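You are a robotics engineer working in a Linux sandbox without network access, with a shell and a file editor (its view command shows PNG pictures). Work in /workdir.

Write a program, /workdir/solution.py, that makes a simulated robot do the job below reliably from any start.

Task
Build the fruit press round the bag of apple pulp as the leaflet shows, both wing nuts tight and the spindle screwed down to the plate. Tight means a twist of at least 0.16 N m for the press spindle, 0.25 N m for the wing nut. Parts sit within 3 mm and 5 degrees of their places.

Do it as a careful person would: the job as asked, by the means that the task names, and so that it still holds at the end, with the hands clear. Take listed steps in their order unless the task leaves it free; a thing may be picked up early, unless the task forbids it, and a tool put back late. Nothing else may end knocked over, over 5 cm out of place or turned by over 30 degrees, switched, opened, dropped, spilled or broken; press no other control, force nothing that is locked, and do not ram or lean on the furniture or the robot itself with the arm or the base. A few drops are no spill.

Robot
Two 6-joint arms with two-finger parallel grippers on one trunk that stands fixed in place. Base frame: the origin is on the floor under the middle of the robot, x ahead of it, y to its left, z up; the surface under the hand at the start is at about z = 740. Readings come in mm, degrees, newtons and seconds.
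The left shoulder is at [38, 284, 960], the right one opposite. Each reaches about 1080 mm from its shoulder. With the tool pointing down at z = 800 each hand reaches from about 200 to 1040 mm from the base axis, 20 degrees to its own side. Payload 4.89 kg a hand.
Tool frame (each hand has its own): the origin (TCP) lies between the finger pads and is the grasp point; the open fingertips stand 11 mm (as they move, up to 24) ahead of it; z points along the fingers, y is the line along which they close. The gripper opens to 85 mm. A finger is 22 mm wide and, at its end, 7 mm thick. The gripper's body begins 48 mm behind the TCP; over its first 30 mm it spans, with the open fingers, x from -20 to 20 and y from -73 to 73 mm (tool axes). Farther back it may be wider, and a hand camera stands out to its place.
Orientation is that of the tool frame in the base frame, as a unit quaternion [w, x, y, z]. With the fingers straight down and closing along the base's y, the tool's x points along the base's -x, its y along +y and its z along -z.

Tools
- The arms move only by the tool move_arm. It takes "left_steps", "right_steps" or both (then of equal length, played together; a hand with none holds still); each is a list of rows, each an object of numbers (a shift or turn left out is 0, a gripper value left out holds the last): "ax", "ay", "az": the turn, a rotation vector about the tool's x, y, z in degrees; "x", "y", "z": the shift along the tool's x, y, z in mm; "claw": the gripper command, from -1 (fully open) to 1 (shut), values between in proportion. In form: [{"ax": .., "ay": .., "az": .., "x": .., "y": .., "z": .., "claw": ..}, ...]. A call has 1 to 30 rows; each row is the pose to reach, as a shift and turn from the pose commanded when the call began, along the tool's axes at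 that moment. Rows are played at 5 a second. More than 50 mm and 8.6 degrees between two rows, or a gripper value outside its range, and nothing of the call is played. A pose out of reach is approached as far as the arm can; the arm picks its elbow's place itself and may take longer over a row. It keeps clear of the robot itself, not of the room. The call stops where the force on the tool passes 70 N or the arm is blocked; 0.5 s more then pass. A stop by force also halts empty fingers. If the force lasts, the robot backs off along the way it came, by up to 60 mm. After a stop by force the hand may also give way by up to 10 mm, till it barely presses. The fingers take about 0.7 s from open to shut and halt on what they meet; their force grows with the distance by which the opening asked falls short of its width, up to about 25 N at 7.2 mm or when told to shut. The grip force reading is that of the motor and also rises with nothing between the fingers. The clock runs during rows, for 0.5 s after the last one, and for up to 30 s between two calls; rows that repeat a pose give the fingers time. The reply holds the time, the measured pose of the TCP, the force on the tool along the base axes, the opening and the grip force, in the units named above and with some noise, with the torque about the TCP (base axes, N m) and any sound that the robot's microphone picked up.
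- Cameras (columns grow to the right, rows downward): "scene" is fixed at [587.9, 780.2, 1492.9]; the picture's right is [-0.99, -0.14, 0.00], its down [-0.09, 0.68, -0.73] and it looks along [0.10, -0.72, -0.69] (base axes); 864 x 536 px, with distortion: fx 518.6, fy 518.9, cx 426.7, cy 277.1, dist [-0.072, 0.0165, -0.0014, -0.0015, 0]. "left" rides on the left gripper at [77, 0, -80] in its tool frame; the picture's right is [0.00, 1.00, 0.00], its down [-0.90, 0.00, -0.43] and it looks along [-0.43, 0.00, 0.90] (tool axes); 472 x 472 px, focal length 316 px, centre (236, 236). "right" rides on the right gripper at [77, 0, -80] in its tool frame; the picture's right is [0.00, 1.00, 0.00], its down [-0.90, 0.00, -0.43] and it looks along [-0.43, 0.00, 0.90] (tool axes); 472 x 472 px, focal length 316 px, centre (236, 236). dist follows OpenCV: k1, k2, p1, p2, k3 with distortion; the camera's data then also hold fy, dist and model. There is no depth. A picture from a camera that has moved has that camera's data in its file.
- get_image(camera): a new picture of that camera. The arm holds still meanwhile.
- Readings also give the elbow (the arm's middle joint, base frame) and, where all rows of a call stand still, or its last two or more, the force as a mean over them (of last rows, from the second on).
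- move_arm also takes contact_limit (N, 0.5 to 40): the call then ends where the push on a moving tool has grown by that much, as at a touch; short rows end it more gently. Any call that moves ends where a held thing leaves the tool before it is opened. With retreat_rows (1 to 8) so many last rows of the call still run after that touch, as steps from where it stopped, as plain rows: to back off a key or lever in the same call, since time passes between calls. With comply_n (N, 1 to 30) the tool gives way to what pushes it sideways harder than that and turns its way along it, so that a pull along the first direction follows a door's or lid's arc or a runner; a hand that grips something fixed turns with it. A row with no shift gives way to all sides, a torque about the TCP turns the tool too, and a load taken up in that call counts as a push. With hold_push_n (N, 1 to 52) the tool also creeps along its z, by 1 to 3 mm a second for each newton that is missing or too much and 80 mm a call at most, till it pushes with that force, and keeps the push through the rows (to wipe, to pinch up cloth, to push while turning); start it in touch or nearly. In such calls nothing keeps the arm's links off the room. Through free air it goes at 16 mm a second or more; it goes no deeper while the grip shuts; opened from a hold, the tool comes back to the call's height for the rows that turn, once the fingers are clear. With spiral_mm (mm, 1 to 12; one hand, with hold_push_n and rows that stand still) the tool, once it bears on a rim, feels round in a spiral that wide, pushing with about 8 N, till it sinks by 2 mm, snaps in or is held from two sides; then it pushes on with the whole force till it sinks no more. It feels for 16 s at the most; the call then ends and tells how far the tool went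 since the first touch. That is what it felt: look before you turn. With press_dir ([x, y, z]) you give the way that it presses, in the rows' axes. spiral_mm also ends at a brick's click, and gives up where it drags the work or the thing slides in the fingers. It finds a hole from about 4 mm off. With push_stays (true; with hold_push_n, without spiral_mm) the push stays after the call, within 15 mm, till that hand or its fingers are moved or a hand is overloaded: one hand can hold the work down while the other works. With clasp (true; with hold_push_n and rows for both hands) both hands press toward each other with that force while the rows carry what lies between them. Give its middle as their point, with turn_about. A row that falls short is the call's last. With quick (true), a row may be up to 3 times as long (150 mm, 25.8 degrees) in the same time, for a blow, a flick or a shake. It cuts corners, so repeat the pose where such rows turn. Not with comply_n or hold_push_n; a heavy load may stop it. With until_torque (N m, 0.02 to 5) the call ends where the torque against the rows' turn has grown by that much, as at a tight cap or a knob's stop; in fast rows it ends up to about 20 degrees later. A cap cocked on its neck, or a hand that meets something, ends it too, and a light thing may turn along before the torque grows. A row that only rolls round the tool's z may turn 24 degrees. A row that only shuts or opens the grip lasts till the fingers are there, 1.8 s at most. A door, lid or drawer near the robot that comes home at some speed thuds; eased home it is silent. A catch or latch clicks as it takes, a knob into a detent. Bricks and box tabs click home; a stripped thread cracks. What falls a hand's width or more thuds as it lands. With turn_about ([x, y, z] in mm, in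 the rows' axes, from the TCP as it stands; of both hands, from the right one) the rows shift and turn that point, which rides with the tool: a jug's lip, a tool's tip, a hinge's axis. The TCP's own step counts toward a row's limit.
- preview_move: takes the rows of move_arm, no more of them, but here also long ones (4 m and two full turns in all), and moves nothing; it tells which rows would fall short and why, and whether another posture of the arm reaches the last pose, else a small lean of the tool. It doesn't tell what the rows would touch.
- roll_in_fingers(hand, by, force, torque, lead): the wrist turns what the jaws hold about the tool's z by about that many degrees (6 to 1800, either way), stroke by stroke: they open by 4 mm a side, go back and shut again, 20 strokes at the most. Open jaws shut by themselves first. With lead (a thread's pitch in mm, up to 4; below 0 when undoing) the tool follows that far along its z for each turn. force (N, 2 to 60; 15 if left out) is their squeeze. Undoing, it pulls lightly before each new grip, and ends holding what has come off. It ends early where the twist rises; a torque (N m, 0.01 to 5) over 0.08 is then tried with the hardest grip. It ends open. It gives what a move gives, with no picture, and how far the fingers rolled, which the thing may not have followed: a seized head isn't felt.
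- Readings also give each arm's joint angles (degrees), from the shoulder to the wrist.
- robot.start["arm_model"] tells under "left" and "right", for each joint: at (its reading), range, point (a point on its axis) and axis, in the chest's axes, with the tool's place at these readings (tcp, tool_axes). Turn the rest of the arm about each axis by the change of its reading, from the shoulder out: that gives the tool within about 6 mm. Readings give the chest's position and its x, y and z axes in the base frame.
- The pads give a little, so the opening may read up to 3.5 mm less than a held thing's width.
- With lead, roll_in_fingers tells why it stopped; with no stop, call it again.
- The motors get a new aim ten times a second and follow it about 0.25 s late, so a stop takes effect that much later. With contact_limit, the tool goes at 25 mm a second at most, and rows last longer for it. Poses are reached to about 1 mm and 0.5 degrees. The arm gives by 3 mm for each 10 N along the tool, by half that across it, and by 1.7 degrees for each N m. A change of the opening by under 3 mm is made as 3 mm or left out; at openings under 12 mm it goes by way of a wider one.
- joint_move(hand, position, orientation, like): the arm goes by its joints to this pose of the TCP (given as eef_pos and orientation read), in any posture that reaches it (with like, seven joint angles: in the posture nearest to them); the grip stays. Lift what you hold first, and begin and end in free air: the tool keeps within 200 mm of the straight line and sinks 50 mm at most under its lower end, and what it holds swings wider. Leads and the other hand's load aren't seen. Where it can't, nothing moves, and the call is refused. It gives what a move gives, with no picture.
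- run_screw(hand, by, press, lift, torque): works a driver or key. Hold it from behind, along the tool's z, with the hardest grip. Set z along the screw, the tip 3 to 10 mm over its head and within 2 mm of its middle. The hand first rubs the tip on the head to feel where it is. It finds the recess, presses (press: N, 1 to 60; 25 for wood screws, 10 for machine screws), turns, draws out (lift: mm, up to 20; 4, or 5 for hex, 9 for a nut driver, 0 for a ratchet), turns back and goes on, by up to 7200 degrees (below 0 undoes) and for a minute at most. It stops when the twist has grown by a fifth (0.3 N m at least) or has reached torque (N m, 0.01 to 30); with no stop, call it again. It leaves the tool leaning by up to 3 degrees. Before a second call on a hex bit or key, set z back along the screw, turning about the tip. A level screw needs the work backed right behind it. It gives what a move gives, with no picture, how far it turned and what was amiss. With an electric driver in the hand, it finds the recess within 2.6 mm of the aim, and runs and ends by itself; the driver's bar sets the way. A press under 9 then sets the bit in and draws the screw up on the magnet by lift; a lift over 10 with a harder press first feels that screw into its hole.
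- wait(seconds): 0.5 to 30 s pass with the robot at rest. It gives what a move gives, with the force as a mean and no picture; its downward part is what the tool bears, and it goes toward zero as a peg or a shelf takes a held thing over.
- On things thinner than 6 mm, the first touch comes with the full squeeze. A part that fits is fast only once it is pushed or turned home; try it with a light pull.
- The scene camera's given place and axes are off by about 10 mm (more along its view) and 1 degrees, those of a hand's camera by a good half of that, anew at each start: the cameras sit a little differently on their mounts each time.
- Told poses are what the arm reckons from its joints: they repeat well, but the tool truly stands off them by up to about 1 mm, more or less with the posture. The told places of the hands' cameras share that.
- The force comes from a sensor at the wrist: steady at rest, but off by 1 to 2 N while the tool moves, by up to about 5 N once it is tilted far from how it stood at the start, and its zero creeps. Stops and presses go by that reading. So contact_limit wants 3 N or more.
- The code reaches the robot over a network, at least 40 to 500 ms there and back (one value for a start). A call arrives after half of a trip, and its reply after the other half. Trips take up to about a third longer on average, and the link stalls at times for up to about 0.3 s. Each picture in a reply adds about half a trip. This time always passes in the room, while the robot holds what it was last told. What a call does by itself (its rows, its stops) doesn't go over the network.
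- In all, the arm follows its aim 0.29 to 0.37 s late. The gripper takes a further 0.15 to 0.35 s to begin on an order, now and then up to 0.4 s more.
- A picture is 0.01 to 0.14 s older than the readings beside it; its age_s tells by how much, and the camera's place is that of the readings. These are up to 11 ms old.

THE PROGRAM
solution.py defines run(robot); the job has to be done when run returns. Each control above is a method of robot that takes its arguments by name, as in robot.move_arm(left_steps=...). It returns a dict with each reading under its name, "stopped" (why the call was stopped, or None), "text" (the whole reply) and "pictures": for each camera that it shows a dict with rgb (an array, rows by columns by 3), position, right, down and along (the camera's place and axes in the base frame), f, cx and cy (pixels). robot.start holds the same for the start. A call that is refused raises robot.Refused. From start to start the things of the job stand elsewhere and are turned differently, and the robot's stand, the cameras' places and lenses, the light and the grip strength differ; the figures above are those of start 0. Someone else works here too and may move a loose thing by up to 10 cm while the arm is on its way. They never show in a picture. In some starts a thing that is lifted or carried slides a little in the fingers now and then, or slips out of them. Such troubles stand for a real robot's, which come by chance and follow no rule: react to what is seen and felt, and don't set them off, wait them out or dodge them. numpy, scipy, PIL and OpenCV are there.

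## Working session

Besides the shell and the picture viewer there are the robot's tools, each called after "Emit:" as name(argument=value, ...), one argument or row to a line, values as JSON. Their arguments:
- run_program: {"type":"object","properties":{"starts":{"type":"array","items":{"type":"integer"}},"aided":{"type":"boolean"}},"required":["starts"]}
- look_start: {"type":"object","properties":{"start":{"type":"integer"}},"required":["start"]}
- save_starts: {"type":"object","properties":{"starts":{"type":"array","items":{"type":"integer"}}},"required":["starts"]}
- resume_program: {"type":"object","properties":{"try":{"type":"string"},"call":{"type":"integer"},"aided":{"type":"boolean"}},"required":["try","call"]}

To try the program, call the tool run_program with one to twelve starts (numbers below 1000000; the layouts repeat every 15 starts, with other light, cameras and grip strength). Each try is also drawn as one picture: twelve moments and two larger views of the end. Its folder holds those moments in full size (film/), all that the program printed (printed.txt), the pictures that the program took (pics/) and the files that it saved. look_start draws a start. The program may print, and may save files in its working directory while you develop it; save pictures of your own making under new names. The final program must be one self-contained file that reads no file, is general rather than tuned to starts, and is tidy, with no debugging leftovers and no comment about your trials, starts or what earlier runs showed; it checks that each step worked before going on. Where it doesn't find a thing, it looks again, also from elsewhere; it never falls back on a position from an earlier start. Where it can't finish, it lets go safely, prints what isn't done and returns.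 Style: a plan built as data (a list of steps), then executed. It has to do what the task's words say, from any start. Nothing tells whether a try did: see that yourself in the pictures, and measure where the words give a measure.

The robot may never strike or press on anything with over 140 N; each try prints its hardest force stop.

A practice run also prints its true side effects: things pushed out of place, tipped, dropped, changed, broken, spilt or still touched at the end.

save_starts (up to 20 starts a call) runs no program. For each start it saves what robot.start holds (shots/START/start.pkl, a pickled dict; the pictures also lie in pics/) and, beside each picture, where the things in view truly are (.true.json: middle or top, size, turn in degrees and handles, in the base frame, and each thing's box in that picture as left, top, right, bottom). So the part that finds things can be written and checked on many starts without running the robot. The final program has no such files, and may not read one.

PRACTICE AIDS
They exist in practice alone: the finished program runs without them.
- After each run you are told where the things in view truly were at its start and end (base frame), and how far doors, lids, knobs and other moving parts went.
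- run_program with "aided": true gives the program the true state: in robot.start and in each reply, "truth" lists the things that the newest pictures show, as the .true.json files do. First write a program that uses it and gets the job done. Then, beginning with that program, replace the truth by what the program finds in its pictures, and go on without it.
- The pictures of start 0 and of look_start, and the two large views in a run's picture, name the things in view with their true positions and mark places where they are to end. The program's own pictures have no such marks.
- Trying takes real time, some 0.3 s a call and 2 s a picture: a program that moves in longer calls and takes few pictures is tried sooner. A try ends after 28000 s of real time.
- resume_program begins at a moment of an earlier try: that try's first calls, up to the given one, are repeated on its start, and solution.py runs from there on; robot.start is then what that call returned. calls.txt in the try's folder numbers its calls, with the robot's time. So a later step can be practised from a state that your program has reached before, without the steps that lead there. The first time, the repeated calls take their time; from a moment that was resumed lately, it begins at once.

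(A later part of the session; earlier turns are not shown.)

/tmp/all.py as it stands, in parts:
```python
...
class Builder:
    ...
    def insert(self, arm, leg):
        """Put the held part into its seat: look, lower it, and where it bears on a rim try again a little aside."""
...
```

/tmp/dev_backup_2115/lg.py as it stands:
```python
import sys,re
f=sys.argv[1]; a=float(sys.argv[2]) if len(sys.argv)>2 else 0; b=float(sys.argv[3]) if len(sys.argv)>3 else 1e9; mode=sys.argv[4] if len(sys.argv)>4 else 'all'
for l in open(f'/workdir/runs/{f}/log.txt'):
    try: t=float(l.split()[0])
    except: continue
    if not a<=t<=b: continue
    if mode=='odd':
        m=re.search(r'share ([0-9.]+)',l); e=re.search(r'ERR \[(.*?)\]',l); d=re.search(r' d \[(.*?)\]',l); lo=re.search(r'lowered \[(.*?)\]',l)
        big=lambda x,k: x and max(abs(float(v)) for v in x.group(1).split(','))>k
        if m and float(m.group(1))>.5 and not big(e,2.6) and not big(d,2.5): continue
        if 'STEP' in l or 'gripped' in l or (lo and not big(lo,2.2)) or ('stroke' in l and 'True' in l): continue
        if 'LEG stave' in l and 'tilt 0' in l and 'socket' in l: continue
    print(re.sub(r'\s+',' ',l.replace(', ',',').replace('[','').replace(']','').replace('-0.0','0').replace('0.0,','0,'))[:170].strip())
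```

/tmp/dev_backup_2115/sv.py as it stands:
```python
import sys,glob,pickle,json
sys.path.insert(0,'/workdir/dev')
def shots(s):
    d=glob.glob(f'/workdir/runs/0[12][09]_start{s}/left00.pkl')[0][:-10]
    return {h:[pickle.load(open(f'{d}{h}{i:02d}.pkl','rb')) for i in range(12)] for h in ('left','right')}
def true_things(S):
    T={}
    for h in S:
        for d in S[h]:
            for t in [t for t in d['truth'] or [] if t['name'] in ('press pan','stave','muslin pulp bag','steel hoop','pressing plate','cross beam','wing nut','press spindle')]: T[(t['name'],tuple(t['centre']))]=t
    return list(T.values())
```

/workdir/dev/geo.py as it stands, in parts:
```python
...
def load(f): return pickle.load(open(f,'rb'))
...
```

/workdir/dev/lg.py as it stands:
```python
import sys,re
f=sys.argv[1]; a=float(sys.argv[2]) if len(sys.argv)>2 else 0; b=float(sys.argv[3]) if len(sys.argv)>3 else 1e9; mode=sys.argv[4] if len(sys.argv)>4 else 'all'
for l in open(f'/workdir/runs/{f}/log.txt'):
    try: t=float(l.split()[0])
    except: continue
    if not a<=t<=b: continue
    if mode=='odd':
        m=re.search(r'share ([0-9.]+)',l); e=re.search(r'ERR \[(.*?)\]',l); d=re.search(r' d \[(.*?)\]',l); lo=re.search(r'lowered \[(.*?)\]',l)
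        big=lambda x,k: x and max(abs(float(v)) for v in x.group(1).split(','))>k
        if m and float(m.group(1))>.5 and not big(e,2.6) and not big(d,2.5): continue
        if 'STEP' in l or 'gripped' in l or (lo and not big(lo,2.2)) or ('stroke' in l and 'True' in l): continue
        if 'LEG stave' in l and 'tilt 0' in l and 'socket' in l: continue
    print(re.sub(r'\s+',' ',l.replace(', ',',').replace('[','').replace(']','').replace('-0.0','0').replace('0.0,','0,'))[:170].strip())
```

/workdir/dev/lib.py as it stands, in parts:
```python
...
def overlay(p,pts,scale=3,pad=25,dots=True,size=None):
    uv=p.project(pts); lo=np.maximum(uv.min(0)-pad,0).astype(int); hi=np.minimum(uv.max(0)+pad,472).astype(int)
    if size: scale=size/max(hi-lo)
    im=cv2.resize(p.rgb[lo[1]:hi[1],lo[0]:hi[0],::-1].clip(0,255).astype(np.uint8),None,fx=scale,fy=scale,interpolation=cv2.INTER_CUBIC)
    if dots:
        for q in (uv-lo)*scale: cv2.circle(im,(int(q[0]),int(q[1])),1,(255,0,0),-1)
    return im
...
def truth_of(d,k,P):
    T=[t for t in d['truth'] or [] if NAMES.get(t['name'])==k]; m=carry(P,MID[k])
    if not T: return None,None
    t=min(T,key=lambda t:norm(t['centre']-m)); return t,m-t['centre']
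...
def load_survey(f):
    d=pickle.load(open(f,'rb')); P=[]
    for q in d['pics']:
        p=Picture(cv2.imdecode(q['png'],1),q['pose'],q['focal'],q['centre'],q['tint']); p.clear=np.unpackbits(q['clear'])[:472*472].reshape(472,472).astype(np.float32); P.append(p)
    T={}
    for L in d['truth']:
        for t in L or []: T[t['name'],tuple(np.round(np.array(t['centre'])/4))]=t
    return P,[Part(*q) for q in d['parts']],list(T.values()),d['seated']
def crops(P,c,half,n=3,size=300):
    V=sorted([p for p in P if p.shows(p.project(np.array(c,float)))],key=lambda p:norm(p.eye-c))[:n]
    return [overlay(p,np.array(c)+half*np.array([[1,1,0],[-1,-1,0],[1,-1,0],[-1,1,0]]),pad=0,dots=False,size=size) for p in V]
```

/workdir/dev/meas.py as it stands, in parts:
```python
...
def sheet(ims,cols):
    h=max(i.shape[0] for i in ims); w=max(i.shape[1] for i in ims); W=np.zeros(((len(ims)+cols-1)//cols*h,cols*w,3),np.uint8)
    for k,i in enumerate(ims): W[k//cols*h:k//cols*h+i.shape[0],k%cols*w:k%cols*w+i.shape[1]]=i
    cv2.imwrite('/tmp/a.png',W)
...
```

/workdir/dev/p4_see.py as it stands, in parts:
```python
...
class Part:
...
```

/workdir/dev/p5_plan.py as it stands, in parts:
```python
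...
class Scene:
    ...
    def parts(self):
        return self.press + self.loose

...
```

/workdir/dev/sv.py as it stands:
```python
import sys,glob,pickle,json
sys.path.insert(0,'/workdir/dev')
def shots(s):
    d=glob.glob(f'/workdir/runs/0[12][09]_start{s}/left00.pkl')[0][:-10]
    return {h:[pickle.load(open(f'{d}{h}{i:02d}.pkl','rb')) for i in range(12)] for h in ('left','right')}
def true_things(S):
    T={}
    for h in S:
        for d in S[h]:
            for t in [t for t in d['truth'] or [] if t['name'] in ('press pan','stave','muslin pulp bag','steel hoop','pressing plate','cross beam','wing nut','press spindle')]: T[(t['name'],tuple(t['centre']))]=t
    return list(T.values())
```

```bash
cd /workdir && sed -n '/^def at_ease/,/^def backed_off/p' dev/p5_plan.py; cat dev/lib.py
```

```text
def at_ease(hand, *poses):
    """Whether the arm reaches these poses with something to spare."""
    return all(joints_for(hand, pose, spare=5) is not None for pose in poses)


def climb(hand, pose, points, floor):
    """Poses up from here till the points clear the floor, drawn in toward the shoulder where the arm is too short."""
    rise = max(floor - carry(pose, points)[:, 2].min(), 0)
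    inward, count = unit((foot_of(hand) - pose[:3, 3]) * [1, 1, 0]), int(np.ceil(rise / 24))
    poses = [pose]
    for _ in range(count):
        pose = shift(z=rise / count) @ pose
        while solve_arm(hand, pose)[1] > MAX_STRETCH - 1.5:
            pose = shift(*inward * 1.5) @ pose
        poses.append(pose)
    return poses


def climb_is_free(room, hand, poses, points):
    return all(room.admits(hand, pose, points) for pose in poses if norm(pose[:2, 3] - poses[0][:2, 3]) > 1)


def sweep(hand, start, goal, step):
    """Poses on the way by the joints from one pose to another, without the first."""
    first, last = solve_arm(hand, start)[0], solve_arm(hand, goal)[0]
    distance, angle = gap(start, goal)
    count = int(max(distance / 6, angle, abs(last - first).max())) + 2
    fine = [start] + [arm_shape(hand, joints)[0] for joints in np.linspace(first, last, count)[1:-1]] + [goal]
    poses = [start]
    for pose, following in zip(fine[1:], fine[2:]):
        distance, angle = gap(poses[-1], following)
        if distance > step or angle > 8:
            poses.append(pose)
    return poses[1:] + [goal]


def route(room, hand, start, goal, points, step):
    """A free way between two tool poses: up, across and down."""
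    for floor in TABLE + np.array([120, 165, 210, 255, 305]):
        up, down = climb(hand, start, points, floor), climb(hand, goal, points, floor)
        across = sweep(hand, up[-1], down[-1], step)
        if (climb_is_free(room, hand, up, points) and climb_is_free(room, hand, down, points)
                and all(joints_for(hand, pose) is not None and room.admits(hand, pose, points, True) for pose in across)):
            return up[1:] + up[-1:] * (len(up) > 1) + across + down[::-1]
    raise Trouble("there is no free way for the arm")


def low_route(room, hand, start, goal, points):
    """A free way that keeps a held part just over what lies under it, so that it has not far to fall; or None."""
    way = [start] + sweep(hand, start, goal, 22)
    lowest = np.array([pose[2, 3] + (room.ample[cells_of(at)] - at[:, 2]).max() for pose in way for at in [carry(pose, points)]])
    rows = np.arange(len(way))
    for extra in (6, 40):
        needs = lowest + extra
        needs[[0, -1]] = np.maximum(needs[[0, -1]], [start[2, 3], goal[2, 3]])
        poses = [shift(z=height - pose[2, 3]) @ pose for pose, height in zip(way, (needs - 36 * abs(rows[:, None] - rows)).max(1))]
        if all(joints_for(hand, pose, spare=2) is not None and room.admits(hand, pose, points, True) for pose in poses):
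            return between(start, poses[0], 24) + poses + between(poses[-1], goal, 24)
    return None


# ---------------------------------------------------------------- planning what carries what

@dataclass
class Leg:
    """One hand takes a part and puts it somewhere: into a seat, or on the table if there is none."""
    part: Part
    hand: str
    grasp: Grasp
    goal: np.ndarray
    seat: Seat = None


@dataclass
class Scene:
    """What is known to be on the table."""
    pan: Part = None
    seated: dict = field(default_factory=dict)
    loose: list = field(default_factory=list)
    clutter: np.ndarray = field(default_factory=lambda: np.zeros(CELLS, np.float32))
    fixtures: np.ndarray = None
    table: np.ndarray = None
    tried: dict = field(default_factory=collections.Counter)

    @property
    def press(self):
        return [self.pan, *self.seated.values()] if self.pan else []

    @property
    def parts(self):
        return self.press + self.loose

    def room(self, *without):
        return Room(np.maximum(self.clutter, height_map([part for part in self.parts if part not in without])))

    def move_press(self, pose):
        change = pose @ inverse(self.pan.pose)
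        for part in self.press:
            part.pose = change @ part.pose


def taken_at(part, grasp):
    """The pose that a part takes as the fingers close: they level one that lies askew, and turn a stave their way."""
    pose = part.pose
    if abs(pose[2, 1]) > 0.8:
        askew, pose = abs(pose[2, 0]), pose @ turn(Z * np.degrees(np.arctan(-pose[2, 0] / pose[2, 1])))
        if part.kind == "stave":
            pitch = np.degrees(np.arctan(pose[2, 2] / pose[2, 1]))
            pose = shift(z=-15 * askew) @ pose @ shift(z=46) @ turn(X * pitch * (abs(pitch) < 3)) @ shift(z=-46)
        clearance = carry(pose, skin_of(part.kind, 5))[:, 2].min() - TABLE
        pose = shift(z=-clearance * (clearance < 3)) @ pose
    if grasp.spin and abs(pose[2, :3]).max() > 0.98:
        pivot = shift(*carry(pose @ grasp.pose, 17 * Z))
        pose = pivot @ turn(Z * grasp.spin) @ inverse(pivot) @ pose
    return pose


def backed_off(tool, letting_go=False):
import sys,os,pickle,glob,time
sys.path.insert(0,'/workdir/dev')
_src=''.join(open(f).read() for f in sorted(glob.glob('/workdir/dev/p[0-9]_*.py')))
open('/tmp/all.py','w').write(_src)
exec(compile(_src,'/tmp/all.py','exec'))
exec(open('/workdir/dev/x_vis.py').read())
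from sv import shots,true_things
NAMES={'press pan':'pan','stave':'stave','muslin pulp bag':'bag','steel hoop':'hoop','pressing plate':'plate','cross beam':'beam','wing nut':'nut','press spindle':'spindle'}
def true_pose(t):
    k=NAMES[t['name']]; c=t['centre']
    if k=='stave' and t['tilt']>45: return k,shift(*c)@turn(Z*t['yaw'])@turn(X*90)@shift(z=-46)
    P=stand(c[0],c[1],t['foot_top_z'][0],t['yaw'])
    return k,(P@shift(0,10.3,0) if k=='pan' else P)
def overlay(p,pts,scale=3,pad=25,dots=True,size=None):
    uv=p.project(pts); lo=np.maximum(uv.min(0)-pad,0).astype(int); hi=np.minimum(uv.max(0)+pad,472).astype(int)
    if size: scale=size/max(hi-lo)
    im=cv2.resize(p.rgb[lo[1]:hi[1],lo[0]:hi[0],::-1].clip(0,255).astype(np.uint8),None,fx=scale,fy=scale,interpolation=cv2.INTER_CUBIC)
    if dots:
        for q in (uv-lo)*scale: cv2.circle(im,(int(q[0]),int(q[1])),1,(255,0,0),-1)
    return im
def sheet(ims,cols,out='/tmp/a.png'):
    h=max(i.shape[0] for i in ims); w=max(i.shape[1] for i in ims); W=np.zeros(((len(ims)+cols-1)//cols*h,cols*w,3),np.uint8)
    for k,i in enumerate(ims): W[k//cols*h:k//cols*h+i.shape[0],k%cols*w:k%cols*w+i.shape[1]]=i
    cv2.imwrite(out,W)
np.set_printoptions(precision=2,suppress=True,linewidth=170)
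def survey_pics(s,idx=None):
    MM=pickle.load(open('/workdir/dev/mounts.pkl','rb')); S=shots(s); out=[]
    for h in HANDS:
        P=[pic(d,MM[s,h]) for i,d in enumerate(S[h]) if idx is None or i in idx[h]]; t=table_tint(P)
        for p in P: p.tint=t; mask_gripper(p,MM[s,h],85)
        out+=P
    return out,[true_pose(t) for t in true_things(S)]
def mid(k,P): return carry(P,[0,0,46 if k=='stave' else 0])
def load(f):
    d=pickle.load(open(f,'rb')); p=Picture(cv2.imdecode(d['png'],1),d['pose'],d['focal'],d['centre'],d['tint']); mask_gripper(p,d['mount'],d['opening']); d['pic']=p; d['tool']=d['pose']@inverse(d['mount']); d['n']=int(os.path.basename(f)[:3]); return d
MID={'pan': [0, -10.3, 94], 'stave': [0, 0, 46], 'bag': [0, 0, 33], 'hoop': [0, 0, 8], 'plate': [0, 0, 21.5], 'beam': [0, 0, 11], 'nut': [0, 0, 10], 'spindle': [0, 0, 48.5]}
def truth_of(d,k,P):
    T=[t for t in d['truth'] or [] if NAMES.get(t['name'])==k]; m=carry(P,MID[k])
    if not T: return None,None
    t=min(T,key=lambda t:norm(t['centre']-m)); return t,m-t['centre']
def scene_of(f):
    d=pickle.load(open(f,'rb')); s=Scene(); s.pan=Part('pan',d['pan']); s.seated={SEATS[k]:Part(SEATS[k].kind,p) for k,p in d['seated'].items()}; s.loose=[Part(*p) for p in d['loose']]; s.clutter=d['clutter'].astype(np.float32); s.table=d['table']; return s,d
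def load_survey(f):
    d=pickle.load(open(f,'rb')); P=[]
    for q in d['pics']:
        p=Picture(cv2.imdecode(q['png'],1),q['pose'],q['focal'],q['centre'],q['tint']); p.clear=np.unpackbits(q['clear'])[:472*472].reshape(472,472).astype(np.float32); P.append(p)
    T={}
    for L in d['truth']:
        for t in L or []: T[t['name'],tuple(np.round(np.array(t['centre'])/4))]=t
    return P,[Part(*q) for q in d['parts']],list(T.values()),d['seated']
def crops(P,c,half,n=3,size=300):
    V=sorted([p for p in P if p.shows(p.project(np.array(c,float)))],key=lambda p:norm(p.eye-c))[:n]
    return [overlay(p,np.array(c)+half*np.array([[1,1,0],[-1,-1,0],[1,-1,0],[-1,1,0]]),pad=0,dots=False,size=size) for p in V]
```

```bash
cd /workdir && cat > /tmp/b1.py <<'E'
import sys; sys.path.insert(0,'/workdir/dev'); from lib import *
ims=[]
for f in ['027_start29/looks/027_part.pkl','027_start29/looks/052_part.pkl','027_start29/looks/054_part.pkl','027_start29/looks/081_part.pkl','027_start29/looks/106_part.pkl','027_start32/looks/052_part.pkl','027_start32/looks/077_part.pkl']+sorted(g[5:] for g in glob.glob('runs/027_start36/looks/*part.pkl'))[1:3]+sorted(g[5:] for g in glob.glob('runs/027_start37/looks/*part.pkl'))[-3:]:
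    d=load('runs/'+f); p=d['pic']; parts=[Part(*q) for q in d['parts']]; g=parts[d['group'][0]]
    t,e=truth_of(d,'bag',g.pose); print(f,g.kind,d['share'],t)
    c=np.array(t['centre'])
    ims.append(overlay(p,c+50*np.array([[1,1,0],[-1,-1,0],[1,-1,0],[-1,1,0]]),pad=5,dots=False,size=320))
sheet(ims,4)
E
python /tmp/b1.py | cut -c1-330
```

```text
027_start29/looks/027_part.pkl bag 0.7333333333333333 {'name': 'muslin pulp bag', 'centre': [805.0, -85.0, 778.0], 'size': [74.0, 57.0, 66.0], 'yaw': 0.0, 'tilt': 0, 'foot_top_z': [745.0, 811.0]}
027_start29/looks/052_part.pkl bag 0.6666666666666666 {'name': 'muslin pulp bag', 'centre': [742.0, -5.0, 769.0], 'size': [74.0, 57.0, 66.0], 'yaw': -82.0, 'tilt': 90, 'foot_top_z': [740.0, 797.0]}
027_start29/looks/054_part.pkl bag 0.4479166666666667 {'name': 'muslin pulp bag', 'centre': [675.0, 87.0, 769.0], 'size': [74.0, 57.0, 66.0], 'yaw': 180.0, 'tilt': 90, 'foot_top_z': [740.0, 797.0]}
027_start29/looks/081_part.pkl bag 0.45555555555555555 {'name': 'muslin pulp bag', 'centre': [675.0, 87.0, 769.0], 'size': [74.0, 57.0, 66.0], 'yaw': 180.0, 'tilt': 90, 'foot_top_z': [740.0, 797.0]}
027_start29/looks/106_part.pkl bag 0.5111111111111111 {'name': 'muslin pulp bag', 'centre': [675.0, 88.0, 769.0], 'size': [74.0, 57.0, 66.0], 'yaw': -180.0, 'tilt': 90, 'foot_top_z': [740.0, 797.0]}
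027_start32/looks/052_part.pkl bag 0.29896907216494845 {'name': 'muslin pulp bag', 'centre': [876.0, 15.0, 769.0], 'size': [74.0, 57.0, 66.0], 'yaw': 3.0, 'tilt': 90, 'foot_top_z': [740.0, 797.0]}
027_start32/looks/077_part.pkl bag 0.35051546391752575 {'name': 'muslin pulp bag', 'centre': [876.0, 15.0, 769.0], 'size': [74.0, 57.0, 66.0], 'yaw': 3.0, 'tilt': 90, 'foot_top_z': [740.0, 797.0]}
027_start36/looks/050_part.pkl bag 0.41836734693877553 {'name': 'muslin pulp bag', 'centre': [857.0, -153.0, 769.0], 'size': [74.0, 57.0, 66.0], 'yaw': 148.0, 'tilt': 90, 'foot_top_z': [740.0, 797.0]}
027_start36/looks/051_part.pkl bag 0.37755102040816324 {'name': 'muslin pulp bag', 'centre': [857.0, -153.0, 769.0], 'size': [74.0, 57.0, 66.0], 'yaw': 148.0, 'tilt': 90, 'foot_top_z': [740.0, 797.0]}
027_start37/looks/134_part.pkl bag 0.34615384615384615 {'name': 'muslin pulp bag', 'centre': [874.0, -11.0, 769.0], 'size': [74.0, 57.0, 66.0], 'yaw': -41.0, 'tilt': 90, 'foot_top_z': [740.0, 797.0]}
027_start37/looks/159_part.pkl bag 0.375 {'name': 'muslin pulp bag', 'centre': [874.0, -11.0, 769.0], 'size': [74.0, 57.0, 66.0], 'yaw': -41.0, 'tilt': 90, 'foot_top_z': [740.0, 797.0]}
027_start37/looks/184_part.pkl bag 0.2980769230769231 {'name': 'muslin pulp bag', 'centre': [874.0, -11.0, 769.0], 'size': [74.0, 57.0, 66.0], 'yaw': -41.0, 'tilt': 90, 'foot_top_z': [740.0, 797.0]}
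```

View /tmp/a.png

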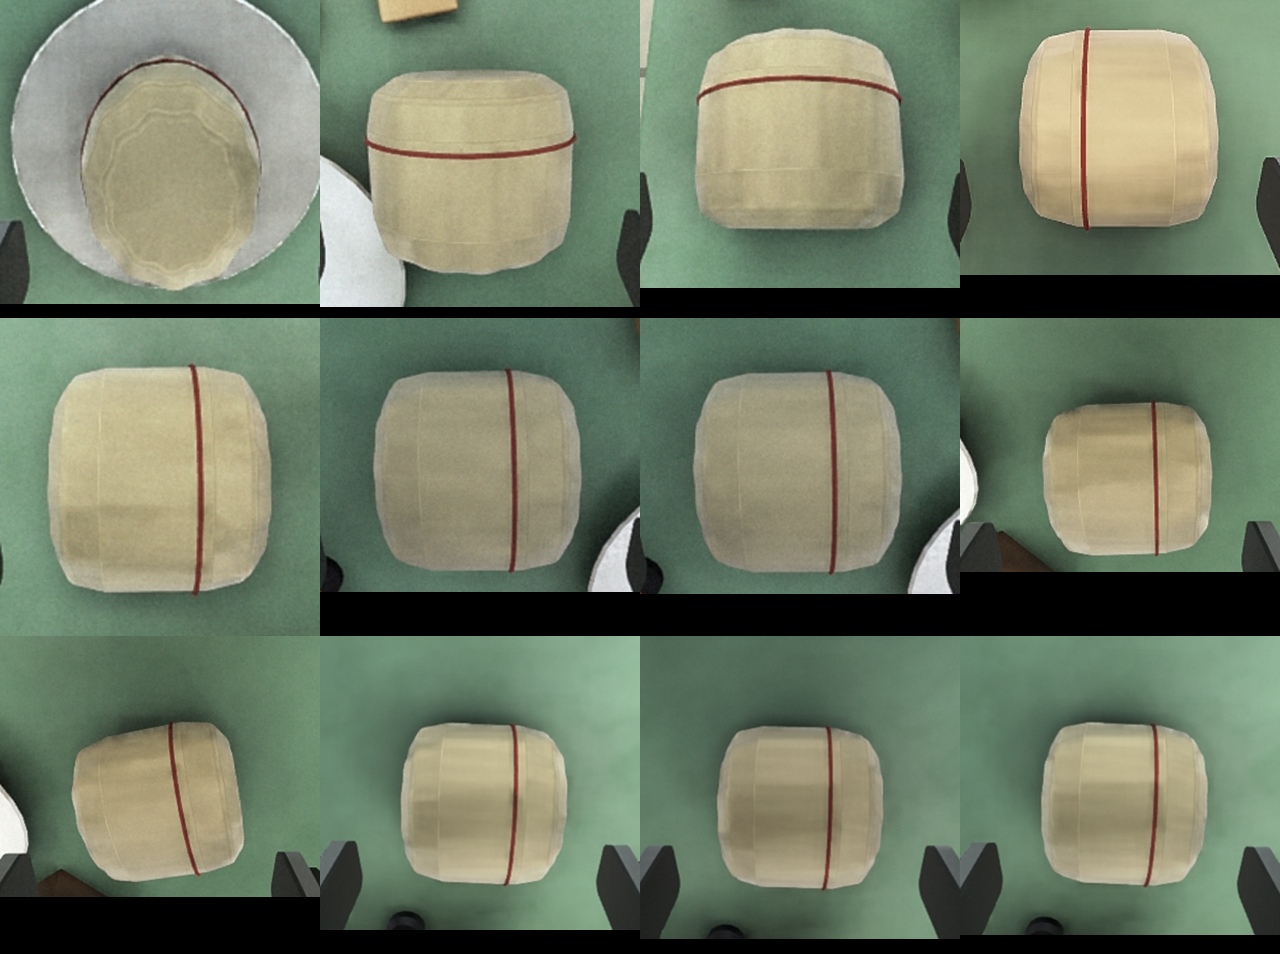

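```bash
cd /workdir && grep -h INJECTED runs/027_*/log.txt | cut -c1-110; echo; grep -E "LEG|PULL|TROUBLE|SURVEY|INJECTED|thud" runs/027_start28/log.txt | tail -32 | cut -c1-260
```

```text
   256 INJECTED stave row 7 of 16 [708.7, -0.7, 933.9] from pan 76.53
   915 INJECTED stave row 5 of 19 [682.1, -185.7, 822.5] from pan 245.92
   165 INJECTED bag row 13 of 17 [828.8, 146.5, 963.8] from pan 20.87
   175 INJECTED bag row 15 of 15 [721.9, -19.8, 885.3] from pan 1.16
   321 INJECTED stave row 11 of 29 [732.8, 83.6, 1044.0] from pan 104.53
   632 INJECTED stave row 7 of 23 [705.6, 169.6, 854.4] from pan 191.38
  1011 INJECTED plate row 10 of 23 [898.0, -84.8, 903.3] from pan 188.24
   247 INJECTED stave row 13 of 21 [841.7, 126.8, 916.0] from pan 87.76
   440 INJECTED stave row 14 of 19 [826.1, 150.5, 924.4] from pan 96.51
  1028 INJECTED hoop row 15 of 27 [880.8, 247.1, 894.4] from pan 206.67
  1220 INJECTED beam row 7 of 21 [704.1, -79.1, 975.5] from pan 164.19
   156 INJECTED bag row 17 of 25 [799.5, 104.6, 934.2] from pan 64.83
   548 INJECTED plate row 12 of 27 [927.8, -27.9, 852.1] from pan 205.04
   700 INJECTED beam row 5 of 39 [819.4, -373.8, 910.6] from pan 488.45
   879 INJECTED nut row 6 of 31 [694.3, -177.5, 785.2] from pan 302.35
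   147 INJECTED nut row 6 of 15 [753.3, 1.3, 873.9] from pan 150.95
   370 INJECTED bag row 17 of 28 [807.2, 29.1, 1000.8] from pan 85.98
  1192 INJECTED plate row 18 of 26 [867.2, 24.1, 998.7] from pan 106.9
   311 INJECTED stave row 12 of 31 [857.4, 216.2, 869.1] from pan 171.9
   743 INJECTED beam row 5 of 30 [729.0, -255.6, 788.4] from pan 320.8
  1027 INJECTED nut row 12 of 14 [682.1, -79.9, 786.1] from pan 173.05
  1759 INJECTED spindle row 5 of 38 [996.6, -227.4, 827.5] from pan 358.56
   125 INJECTED bag row 10 of 17 [746.2, -106.6, 1004.0] from pan 93.94
   228 INJECTED bag row 17 of 28 [809.4, 21.9, 1000.9] from pan 92.0
   228 INJECTED bag row 10 of 19 [775.6, -138.6, 1003.6] from pan 125.52
   791 INJECTED stave row 15 of 36 [783.1, 95.2, 914.7] from pan 101.33
  1119 INJECTED stave row 11 of 11 [916.2, 112.8, 786.0] from pan 222.49
  1503 INJECTED nut row 15 of 28 [778.8, -249.7, 809.0] from pan 276.67
   619 INJECTED plate row 13 of 20 [854.8, 189.6, 951.7] from pan 78.34
   770 INJECTED beam row 8 of 33 [807.3, -136.7, 808.8] from pan 383.41

   829 LEG stave right tilt 46 w 30 [638.0, -65.8, 745.5] -> [870.0, -95.0, 832.0]
   864 LEG stave right tilt 0 w 10 [870.4, -94.2, 832.0] -> stave 6 in its socket
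   898 LEG stave right tilt 58 w 30 [682.6, -148.0, 747.4] -> [690.0, -110.0, 832.0]
   915 INJECTED stave row 5 of 19 [682.1, -185.7, 822.5] from pan 245.92
   915 TROUBLE the stave was let go for practice | _dropping < set_down < carry_out < fit
  1004 SURVEY missing ['stave'] cpu 197.91 pan(768,44,801) hoo(885,280,747) pla(919,-262,752) bea(665,-379,748) spi(892,-387,817) sta(689,-196,744) nut(799,-363,749) nut(758,-435,749)
  1107 SURVEY missing ['stave'] cpu 224.22 pan(768,45,801) hoo(885,280,747) pla(918,-261,752) bea(665,-380,748) spi(892,-387,817) sta(689,-196,744) nut(799,-363,749) nut(758,-435,749)
  1217 SURVEY missing ['stave'] cpu 278.26 pan(768,44,801) hoo(885,280,747) pla(918,-262,752) bea(665,-380,748) spi(892,-387,817) sta(689,-196,745) nut(799,-363,749) nut(758,-436,749)
  1217 LEG stave right tilt 45 w 30 [683.2, -150.2, 744.6] -> [690.0, -110.0, 832.0]
  1278 LEG stave left tilt 0 w 10 [690.7, -109.7, 832.0] -> stave 7 in its socket
  1318 TROUBLE no stave is to be had | fit
  1408 SURVEY missing [] cpu 301.8 pan(768,44,801) hoo(885,280,747) pla(919,-262,752) bea(665,-379,748) spi(892,-387,817) sta(805,43,746) nut(758,-435,749) nut(799,-363,749)
  1408 PULL right [771.3, 44.5, 740.0] -88.21 -> [701.3, -85.5, 740.0] -88.21 w 9
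  1455 TROUBLE no stave is to be had | fit
  1542 SURVEY missing [] cpu 334.36 pan(740,-5,801) hoo(885,280,747) pla(919,-262,752) bea(665,-379,748) spi(892,-386,817) sta(727,-52,830) nut(758,-435,749) nut(800,-363,749)
  1542 PULL left [742.6, -5.3, 740.0] -89.83 -> [772.6, 84.7, 740.0] -89.83 w 26
  1598 TROUBLE no stave is to be had | fit
  1684 SURVEY missing [] cpu 363.96 pan(757,59,801) hoo(885,280,747) pla(919,-261,752) bea(665,-379,748) spi(892,-386,817) sta(736,19,854) nut(799,-363,749) nut(758,-435,749)
  1684 LEG stave left tilt 2 w 10 [737.7, 20.2, 807.6] -> stave 8 in its socket
  1734 TROUBLE the fingers did not get their hold | close_on < take < carry_out < fit
  1820 SURVEY missing ['stave'] cpu 387.59 pan(757,59,801) hoo(885,280,747) pla(919,-262,752) bea(665,-379,748) spi(892,-387,817) nut(799,-363,749) nut(758,-435,749)
  1925 SURVEY missing ['stave'] cpu 411.07 pan(757,59,801) hoo(885,280,747) pla(918,-262,752) bea(665,-380,748) spi(892,-387,817) nut(799,-363,749) nut(758,-435,749)
  2031 SURVEY missing ['stave'] cpu 454.17 pan(757,59,801) hoo(885,280,747) pla(918,-262,752) bea(665,-380,748) spi(892,-387,817) nut(799,-364,749) nut(758,-436,749)
  2031 PULL right [760.1, 58.7, 740.0] -95.3 -> [720.1, -101.3, 740.0] -95.3 w 26
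  2088 TROUBLE no stave is to be had | fit
  2174 SURVEY missing [] cpu 478.98 pan(736,-27,801) hoo(885,280,747) pla(919,-262,752) bea(665,-379,748) spi(892,-387,817) sta(703,-69,833) nut(799,-363,749) nut(758,-435,749)
  2174 LEG stave right tilt 3 w 10 [702.9, -71.3, 786.6] -> stave 8 in its socket
  2214 TROUBLE the fingers did not get their hold | close_on < take < carry_out < fit
  2301 SURVEY missing ['stave'] cpu 498.44 pan(736,-27,801) hoo(884,280,747) pla(919,-262,752) bea(665,-379,748) spi(892,-386,817) nut(799,-363,749) nut(758,-435,749)
  2402 SURVEY missing ['stave'] cpu 520.25 pan(736,-26,801) hoo(885,280,747) pla(918,-261,752) bea(665,-380,748) spi(892,-386,817) nut(799,-363,749) nut(758,-435,749)
  2506 SURVEY missing ['stave'] cpu 561.34 pan(736,-26,801) hoo(885,280,747) pla(918,-262,752) bea(665,-380,748) spi(892,-387,817) nut(758,-436,749) nut(799,-363,749)
  2506 TROUBLE no stave is to be had | fit
```

```bash
cd /workdir && grep -E "LEG|PULL|TROUBLE|SURVEY|INJECTED|thud" runs/027_start38/log.txt | tail -28 | cut -c1-200; echo;  grep -E "LEG|PULL|TROUBLE|SURVEY|INJECTED|thud" runs/027_start35/log.txt | tail -34 | head -22| cut -c1-200
```

```text
  2119 TROUBLE no nut is to be had | fit
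  2203 SURVEY missing ['nut'] cpu 284.78 pan(719,20,801) spi(912,-427,817)
  2294 SURVEY missing ['nut'] cpu 296.81 pan(719,20,801) spi(912,-427,817)
  2390 SURVEY missing ['nut'] cpu 331.02 pan(719,20,801) spi(913,-427,817)
  2423 PULL right [715.9, 19.6, 740.0] 92.5 -> [755.9, -140.4, 740.0] 92.5 w 26
  2448 TROUBLE no nut is to be had | fit
  2533 SURVEY missing ['nut'] cpu 345.25 pan(727,-26,801) spi(912,-427,817)
  2629 SURVEY missing ['nut'] cpu 358.46 pan(727,-26,801) spi(912,-427,817)
  2725 SURVEY missing ['nut'] cpu 397.11 pan(727,-26,801) spi(912,-427,817)
  2760 PULL right [724.4, -26.1, 740.0] 98.73 -> [794.4, -176.1, 740.0] 98.73 w 26
  2787 TROUBLE no nut is to be had | fit
  2872 SURVEY missing ['nut'] cpu 413.48 pan(743,-68,801) spi(912,-427,817)
  2969 SURVEY missing ['nut'] cpu 428.6 pan(743,-69,801) spi(912,-427,817)
  3068 SURVEY missing ['nut'] cpu 462.49 pan(743,-68,801) spi(912,-427,817)
  3068 PULL left [739.8, -69.2, 740.0] 108.31 -> [829.8, -179.2, 740.0] 108.31 w 26
  3124 TROUBLE no nut is to be had | fit
  3210 SURVEY missing ['nut'] cpu 474.49 pan(822,-163,801) spi(912,-427,817)
  3302 SURVEY missing ['nut'] cpu 505.08 pan(823,-163,801) spi(912,-427,817)
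  3416 SURVEY missing ['nut'] cpu 540.67 pan(823,-163,801) spi(912,-427,817)
  3416 TROUBLE no nut is to be had | fit
  3528 SURVEY missing ['nut'] cpu 550.62 pan(822,-163,801) spi(912,-427,817)
  3619 SURVEY missing ['nut'] cpu 562.6 pan(822,-163,801) spi(912,-427,817)
  3716 SURVEY missing ['nut'] cpu 605.23 pan(823,-163,801) spi(912,-427,817)
  3716 TROUBLE no nut is to be had | fit
  3828 SURVEY missing ['nut'] cpu 617.12 pan(822,-163,801) spi(912,-427,817)
  3922 SURVEY missing ['nut'] cpu 632.3 pan(823,-163,801) spi(912,-427,817)
  4020 SURVEY missing ['nut'] cpu 675.29 pan(823,-163,801) spi(912,-427,817)
  4020 TROUBLE no nut is to be had | fit

  1004 LEG nut left tilt 24 w 16.5 [666.1, 24.4, 740.0] -> [690.0, -80.0, 740.0]
  1027 INJECTED nut row 12 of 14 [682.1, -79.9, 786.1] from pan 173.05
  1027 TROUBLE the nut was let go for practice | _dropping < set_down < carry_out < fit
  1119 SURVEY missing [] cpu 120.27 pan(781,59,801) spi(991,-285,817) nut(808,-295,749) nut(686,-71,746)
  1119 LEG nut right tilt 53 w 39 [686.8, -61.8, 747.4] -> [690.0, -80.0, 740.0]
  1155 LEG nut left tilt 0 w 16.5 [690.0, -79.3, 740.0] -> wing nut 1 on its post
  1456 LEG nut right tilt 0 w 16.5 [807.7, -294.7, 740.0] -> wing nut 2 on its post
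  1738 LEG spindle right tilt 60 w 12 [991.0, -284.7, 746.0] -> the spindle in the beam
  1759    TEXT heard: thud
  1759 INJECTED spindle row 5 of 38 [996.6, -227.4, 827.5] from pan 358.56
  1759 TROUBLE the spindle was let go for practice | _dropping < insert < carry_out < fit
  1850 SURVEY missing ['spindle'] cpu 136.08 pan(781,61,801)
  1945 SURVEY missing ['spindle'] cpu 146.06 pan(781,61,801)
  2042 SURVEY missing ['spindle'] cpu 180.12 pan(781,61,801)
  2076 PULL right [783.8, 61.0, 740.0] -87.18 -> [703.8, -89.0, 740.0] -87.18 w 9
  2109 TROUBLE no spindle is to be had | fit
  2199 SURVEY missing ['spindle'] cpu 212.31 pan(704,-76,801)
  2316 SURVEY missing ['spindle'] cpu 244.31 pan(705,-77,801)
  2435 SURVEY missing ['spindle'] cpu 293.74 pan(704,-77,801) spi(1184,-332,751)
  2435 TROUBLE no spindle is to be had | fit
  2551 SURVEY missing ['spindle'] cpu 329.25 pan(705,-76,801)
  2667 SURVEY missing ['spindle'] cpu 360.56 pan(705,-76,801)
```

```bash
cd /workdir && python dev/lg.py 027_start28 225 620 | grep -E "LEG|PULL|TROUBLE|SURVEY|INJECTED|TEXT" ; grep -E "SURVEY" runs/027_start28/log.txt | head -3 | cut -c1-400; echo; for s in 30 31 33 34 39; do echo "== $s"; python dev/lg.py 027_start$s 0 9999 odd | grep -vE "SURVEY|tighten|lowered|pull |stroke|felt|accept" | cut -c1-130| head -60; done | grep -E "==|LEG|TROUB|INJ|PULL" | grep -v "tilt 0"
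```

```text
232 LEG stave left tilt 0 w 10 629.5,17.5,740.2 -> stave 1 in its socket
256 INJECTED stave row 7 of 16 708.7,-0.7,933.9 from pan 76.53
256 TROUBLE the stave was let go for practice | _dropping < insert < carry_out < fit
257 TEXT heard: thud,thud,thud
344 SURVEY missing 'stave' cpu 88.16 pan(768,44,801) hoo(885,280,747) pla(919,-262,752) bea(665,-379,748) spi(892,-386,817) sta(703,-188,755) sta(634,393,786) sta(667,-1
454 SURVEY missing 'stave' cpu 113.71 pan(768,45,801) hoo(885,280,747) pla(918,-261,752) bea(665,-380,748) spi(892,-386,817) sta(830,141,787) sta(703,-189,756) sta(919,1
565 SURVEY missing 'stave' cpu 166.69 pan(768,44,801) hoo(885,280,747) pla(918,-262,752) bea(665,-380,748) spi(892,-387,817) sta(703,-189,756) sta(667,-102,746) sta(621,
565 LEG stave right tilt 0 w 10 706.5,-94.5,739.7 -> stave 1 in its socket
    84 SURVEY missing [] cpu 37.3 pan(823,-24,801) hoo(885,280,747) pla(919,-262,752) bag(777,-250,777) bea(665,-379,748) spi(892,-387,817) sta(672,78,785) sta(682,-4,786) sta(634,393,786) sta(830,141,785) sta(920,126,785) sta(645,-71,786) sta(621,229,786) sta(630,17,787) nut(800,-363,749) nut(758,-435,749)
   344 SURVEY missing ['stave'] cpu 88.16 pan(768,44,801) hoo(885,280,747) pla(919,-262,752) bea(665,-379,748) spi(892,-386,817) sta(703,-188,755) sta(634,393,786) sta(667,-102,744) sta(920,126,786) sta(830,141,786) sta(622,229,787) sta(706,-94,786) nut(758,-435,749) nut(800,-363,749)
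   454 SURVEY missing ['stave'] cpu 113.71 pan(768,45,801) hoo(885,280,747) pla(918,-261,752) bea(665,-380,748) spi(892,-386,817) sta(830,141,787) sta(703,-189,756) sta(919,126,787) sta(668,-102,742) sta(634,392,786) sta(622,228,786) sta(706,-94,785) nut(799,-363,749) nut(758,-435,749)

== 30
125 PULL left 783.5,-8.3,740.0 -177.93 -> 713.5,-28.3,740.0 -177.93 w 16
145 LEG bag right tilt 12 w 57 807.0,-190,746.6 -> the bag in the pan
175 INJECTED bag row 15 of 15 721.9,-19.8,885.3 from pan 1.16
175 TROUBLE the bag was let go for practice | _dropping < insert < carry_out < fit
321 INJECTED stave row 11 of 29 732.8,83.6,1044.0 from pan 104.53
321 TROUBLE the stave was let go for practice | _dropping < set_down < carry_out < pull_pan < uncover < fit
632 INJECTED stave row 7 of 23 705.6,169.6,854.4 from pan 191.38
632 TROUBLE the stave was let go for practice | _dropping < insert < carry_out < fit
873 LEG stave left tilt 45 w 30 690.5,198.8,745.5 -> 795.0,130,832.0
988 LEG plate right tilt 24 w 30 1007.5,-170.2,740.0 -> the plate on the bag
1011 INJECTED plate row 10 of 23 898.0,-84.8,903.3 from pan 188.24
1011 TROUBLE the plate was let go for practice | _dropping < insert < carry_out < fit
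1105 LEG plate right tilt 12 w 30 946.6,-113.4,740.0 -> the plate on the bag
1252 TROUBLE the nut is not where it should be | look_at < take < carry_out < fit
1656 LEG nut left tilt 24 w 16.5 942.2,-5.3,740.0 -> 855.0,85.0,740.0
== 31
79 PULL left 857.1,65.3,740.0 -60.0 -> 767.1,65.3,740.0 -60.0 w 16
134 PULL left 783.9,72.1,740.0 -50.92 -> 783.9,72.1,740.0 -70.92 w 16
162 PULL left 779.4,69.8,740.0 -60.87 -> 779.4,69.8,740.0 -70.87 w 16
182 LEG bag left tilt 12 w 57 779.9,-184.6,748.0 -> the bag in the pan
247 INJECTED stave row 13 of 21 841.7,126.8,916.0 from pan 87.76
247 TROUBLE the stave was let go for practice | _dropping < insert < carry_out < fit
440 INJECTED stave row 14 of 19 826.1,150.5,924.4 from pan 96.51
440 TROUBLE the stave was let go for practice | _dropping < insert < carry_out < fit
725 LEG stave left tilt 15 w 10 947.4,280.6,738.9 -> stave 3 in its socket
863 LEG stave left tilt 30 w 10 679.1,181.8,739.5 -> stave 6 in its socket
896 LEG stave left tilt 6 w 30 813.2,141.8,812.2 -> 900,160,832.0
952 LEG stave left tilt 38 w 30 784.9,260.5,744.3 -> 855.0,220,832.0
1028 INJECTED hoop row 15 of 27 880.8,247.1,894.4 from pan 206.67
1028 TROUBLE the hoop was let go for practice | _dropping < insert < carry_out < fit
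1159 LEG plate right tilt 12 w 30 957.7,-160.7,740.0 -> the plate on the bag
1220 INJECTED beam row 7 of 21 704.1,-79.1,975.5 from pan 164.19
1220 TROUBLE the beam was let go for practice | _dropping < insert < carry_out < fit
1989 LEG spindle right tilt 60 w 12 983.8,-350.9,746.0 -> the spindle in the beam
== 33
80 PULL left 784.6,106.6,740.0 -63.96 -> 774.6,116.6,740.0 -63.96 w 16
125 LEG bag right tilt 12 w 57 807.1,-137.0,745.8 -> the bag in the pan
447 LEG stave left tilt 15 w 10 950.5,120.9,739.0 -> stave 8 in its socket
526 LEG plate right tilt 24 w 30 1018.0,-172.0,740.0 -> the plate on the bag
548 INJECTED plate row 12 of 27 927.8,-27.9,852.1 from pan 205.04
548 TROUBLE the plate was let go for practice | _dropping < insert < carry_out < fit
633 LEG plate right tilt 24 w 30 966.8,-73.9,740.0 -> the plate on the bag
682 LEG beam right tilt 36 w 36 818.8,-382.8,740.0 -> the beam on the posts
700 INJECTED beam row 5 of 39 819.4,-373.8,910.6 from pan 488.45
700 TROUBLE the beam was let go for practice | _dropping < insert < carry_out < fit
779 LEG beam right tilt 36 w 36 818.1,-383.5,740.0 -> the beam on the posts
879 INJECTED nut row 6 of 31 694.3,-177.5,785.2 from pan 302.35
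879 TROUBLE the nut was let go for practice | _dropping < insert < carry_out < fit
1520 LEG spindle right tilt 60 w 12 1008.1,-287.8,746.0 -> the spindle in the beam
== 34
147 INJECTED nut row 6 of 15 753.3,1.3,873.9 from pan 150.95
147 TROUBLE the nut was let go for practice | _dropping < set_down < carry_out < pull_pan < bring_pan
313 PULL left 890.5,64.3,740.0 92.18 -> 800.5,114.3,740.0 92.18 w 16
336 LEG bag right tilt 12 w 57 821.5,-161.1,747.0 -> the bag in the pan
370 INJECTED bag row 17 of 28 807.2,29.1,1000.8 from pan 85.98
370 TROUBLE the bag was let go for practice | _dropping < insert < carry_out < fit
469 TROUBLE no bag is to be had | fit
590 LEG bag right tilt 40 w 74 937.2,-121.5,766.2 -> 675.0,-152.0,768.5
649 LEG bag right tilt 45 w 74 675.3,-152.0,770.3 -> 675.0,70,740.0
686 LEG bag left tilt 12 w 57 675.6,70.2,740.0 -> the bag in the pan
1040 LEG stave left tilt 45 w 30 612.8,220.4,745.0 -> 915.0,250,740.0
1166 LEG plate right tilt 12 w 30 973.3,-223.4,740.0 -> the plate on the bag
1192 INJECTED plate row 18 of 26 867.2,24.1,998.7 from pan 106.9
1192 TROUBLE the plate was let go for practice | _dropping < insert < carry_out < fit
1291 LEG plate right tilt 24 w 30 881.4,8.8,740.0 -> the plate on the bag
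1348 LEG beam right tilt 24 w 36 736.0,-399.3,740.0 -> the beam on the posts
2010 LEG spindle right tilt 24 w 20 868.9,-373.1,746.0 -> the spindle in the beam
== 39
83 LEG stave left tilt 45 w 30 722.5,288.8,743.8 -> 675.0,130,832.0
140 PULL left 877.2,226.8,740.0 -178.35 -> 797.2,246.8,740.0 -178.35 w 16
170 LEG bag left tilt 12 w 57 768.7,24.1,746.0 -> the bag in the pan
507 LEG stave left tilt 45 w 30 647.4,289.9,744.0 -> 675.0,160,740.0
599 LEG plate left tilt 12 w 30 916.0,20,740.0 -> the plate on the bag
619 INJECTED plate row 13 of 20 854.8,189.6,951.7 from pan 78.34
619 TROUBLE the plate was let go for practice | _dropping < insert < carry_out < fit
749 LEG beam left tilt 12 w 36 751.8,-250.5,740.0 -> the beam on the posts
770 INJECTED beam row 8 of 33 807.3,-136.7,808.8 from pan 383.41
770 TROUBLE the beam was let go for practice | _dropping < insert < carry_out < fit
855 LEG beam left tilt 24 w 36 788.8,-191.3,740.0 -> the beam on the posts
1551 LEG spindle right tilt 60 w 12 951.3,-102.6,746.0 -> the spindle in the beam
```

```bash
cd /workdir && ls runs/027_start38/looks/*survey* | tail -22 | head -8; cat > /tmp/b2.py <<'E'
import sys; sys.path.insert(0,'/workdir/dev'); from lib import *
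f=sorted(glob.glob('runs/027_start38/looks/*survey*'))[-13]; print(f)
P,parts,T,n=load_survey(f)
print([t for t in T if 'nut' in t['name'] or 'saucer' in t['name'] or 'plate' in t['name']], {t['name'] for t in T})
ims=crops(P,[785,-305,750],65,4,320)
f=sorted(glob.glob('runs/027_start35/looks/*survey*'))[-10]; print(f)
P,parts,T,n=load_survey(f)
print([t for t in T if 'spindle' in t['name']])
ims+=crops(P,[1200,-340,750],125,4,320)
sheet(ims,4)
E
python /tmp/b2.py | cut -c1-630; python dev/lg.py 027_start30 170 470 | grep -v "SURVEY" | cut -c1-150; grep SURVEY runs/027_start30/log.txt | head -3 | cut -c1-130
```

```text
runs/027_start38/looks/083_survey.pkl
runs/027_start38/looks/111_survey.pkl
runs/027_start38/looks/146_survey.pkl
runs/027_start38/looks/191_survey.pkl
runs/027_start38/looks/241_survey.pkl
runs/027_start38/looks/289_survey.pkl
runs/027_start38/looks/322_survey.pkl
runs/027_start38/looks/370_survey.pkl
runs/027_start38/looks/322_survey.pkl
[{'name': 'pressing plate', 'centre': [715.0, 20.0, 878.0], 'size': [82.0, 82.0, 44.0], 'yaw': -34.0, 'tilt': 0, 'foot_top_z': [856.0, 899.0]}, {'name': 'wing nut', 'centre': [785.0, -299.0, 755.0], 'size': [39.0, 18.0, 20.0], 'yaw': -92.0, 'tilt': 0, 'foot_top_z': [745.0, 765.0]}, {'name': 'wing nut', 'centre': [720.0, -80.0, 931.0], 'size': [39.0, 18.0, 20.0], 'yaw': -65.0, 'tilt': 0, 'foot_top_z': [921.0, 941.0]}] {'steel hoop', 'muslin pulp bag', 'press pan', 'wing nut', 'press spindle', 'pressing plate', 'stave', 'cross beam'}
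175 INJECTED bag row 15 of 15 721.9,-19.8,885.3 from pan 1.16
175 TROUBLE the bag was let go for practice | _dropping < insert < carry_out < fit
268 STEP put the bag in the pan call 121 cpu 79
268 LEG stave right tilt 0 w 10 694.4,128.0,741.0 -> 885.0,-95.0,740.0
309 #52 part stave share 0.99 d -1.0,0.2,0.1 a 0,-0.1,0.5 ERR -0.6,0.2,1.1 y0 tilt 0.1/0
315 gripped 10.1 of 10 at -0.3,0.1,0.3 F 0.2,-0.1,0.6
321 TEXT heard: thud
321 INJECTED stave row 11 of 29 732.8,83.6,1044.0 from pan 104.53
321 TROUBLE the stave was let go for practice | _dropping < set_down < carry_out < pull_pan < uncover < fit
412 accept? 0.6,-0.9 2.9 1.24 0.7
412 STEP put the bag in the pan call 181 cpu 123
412 STEP put stave 1 in its socket call 181 cpu 123
412 LEG stave left tilt 0 w 10 693.8,126.8,741.0 -> stave 1 in its socket
447 #77 part stave share 0.97 d -0.5,-0.5,-0.2 a 0.1,-0.2,-1.4 ERR 0.3,-0.7,0.9 y-0 tilt 0.2/0
454 gripped 10.1 of 10 at 0.9,-0.4,-0.4 F -0.4,0.4,0
459 #78 hand stave share 0.83 d -0.3,0,0.0 a 0,0,0.4 ERR 0,-0.9,0 y-1 tilt 0.4/0
459 #78 press pan share 0.90 d -0.1,-1.1,0.4 a 0,0,-0.1 ERR 0.3,-1.0,0.4 y0 tilt 0.0/0
466 #79 hand stave share 0.81 d -0.6,0,0.0 a 0,0,0 ERR 0.5,-1.7,1.1 y-0 tilt 0.4/0
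466 #79 press pan share 0.79 d 0,-0.1,0.8 a 0,0,0.0 ERR 0.3,-1.1,0.8 y0 tilt 0.0/0
    89 SURVEY missing [] cpu 37.19 pan(783,-5,801) hoo(879,360,747) pla(1008,-170,752) bag(807,-190,779) bea(673,-303,748) spi(921
   268 SURVEY missing [] cpu 78.58 pan(721,-17,801) hoo(879,360,747) pla(1008,-170,752) bag(717,-23,781) bea(673,-303,748) spi(921
   412 SURVEY missing [] cpu 122.94 pan(721,-17,801) hoo(879,360,747) pla(1007,-170,752) bea(673,-303,748) spi(921,-324,817) sta(6Traceback (most recent call last):
  File "/tmp/b2.py", line 6, in <module>
    f=sorted(glob.glob('runs/027_start35/looks/*survey*'))[-10]; print(f)
      ~~~~~~~~~~~~~~~~~~~~~~~~~~~~~~~~~~~~~~~~~~~~~~~~~~~~^^^^^
IndexError: list index out of range
```

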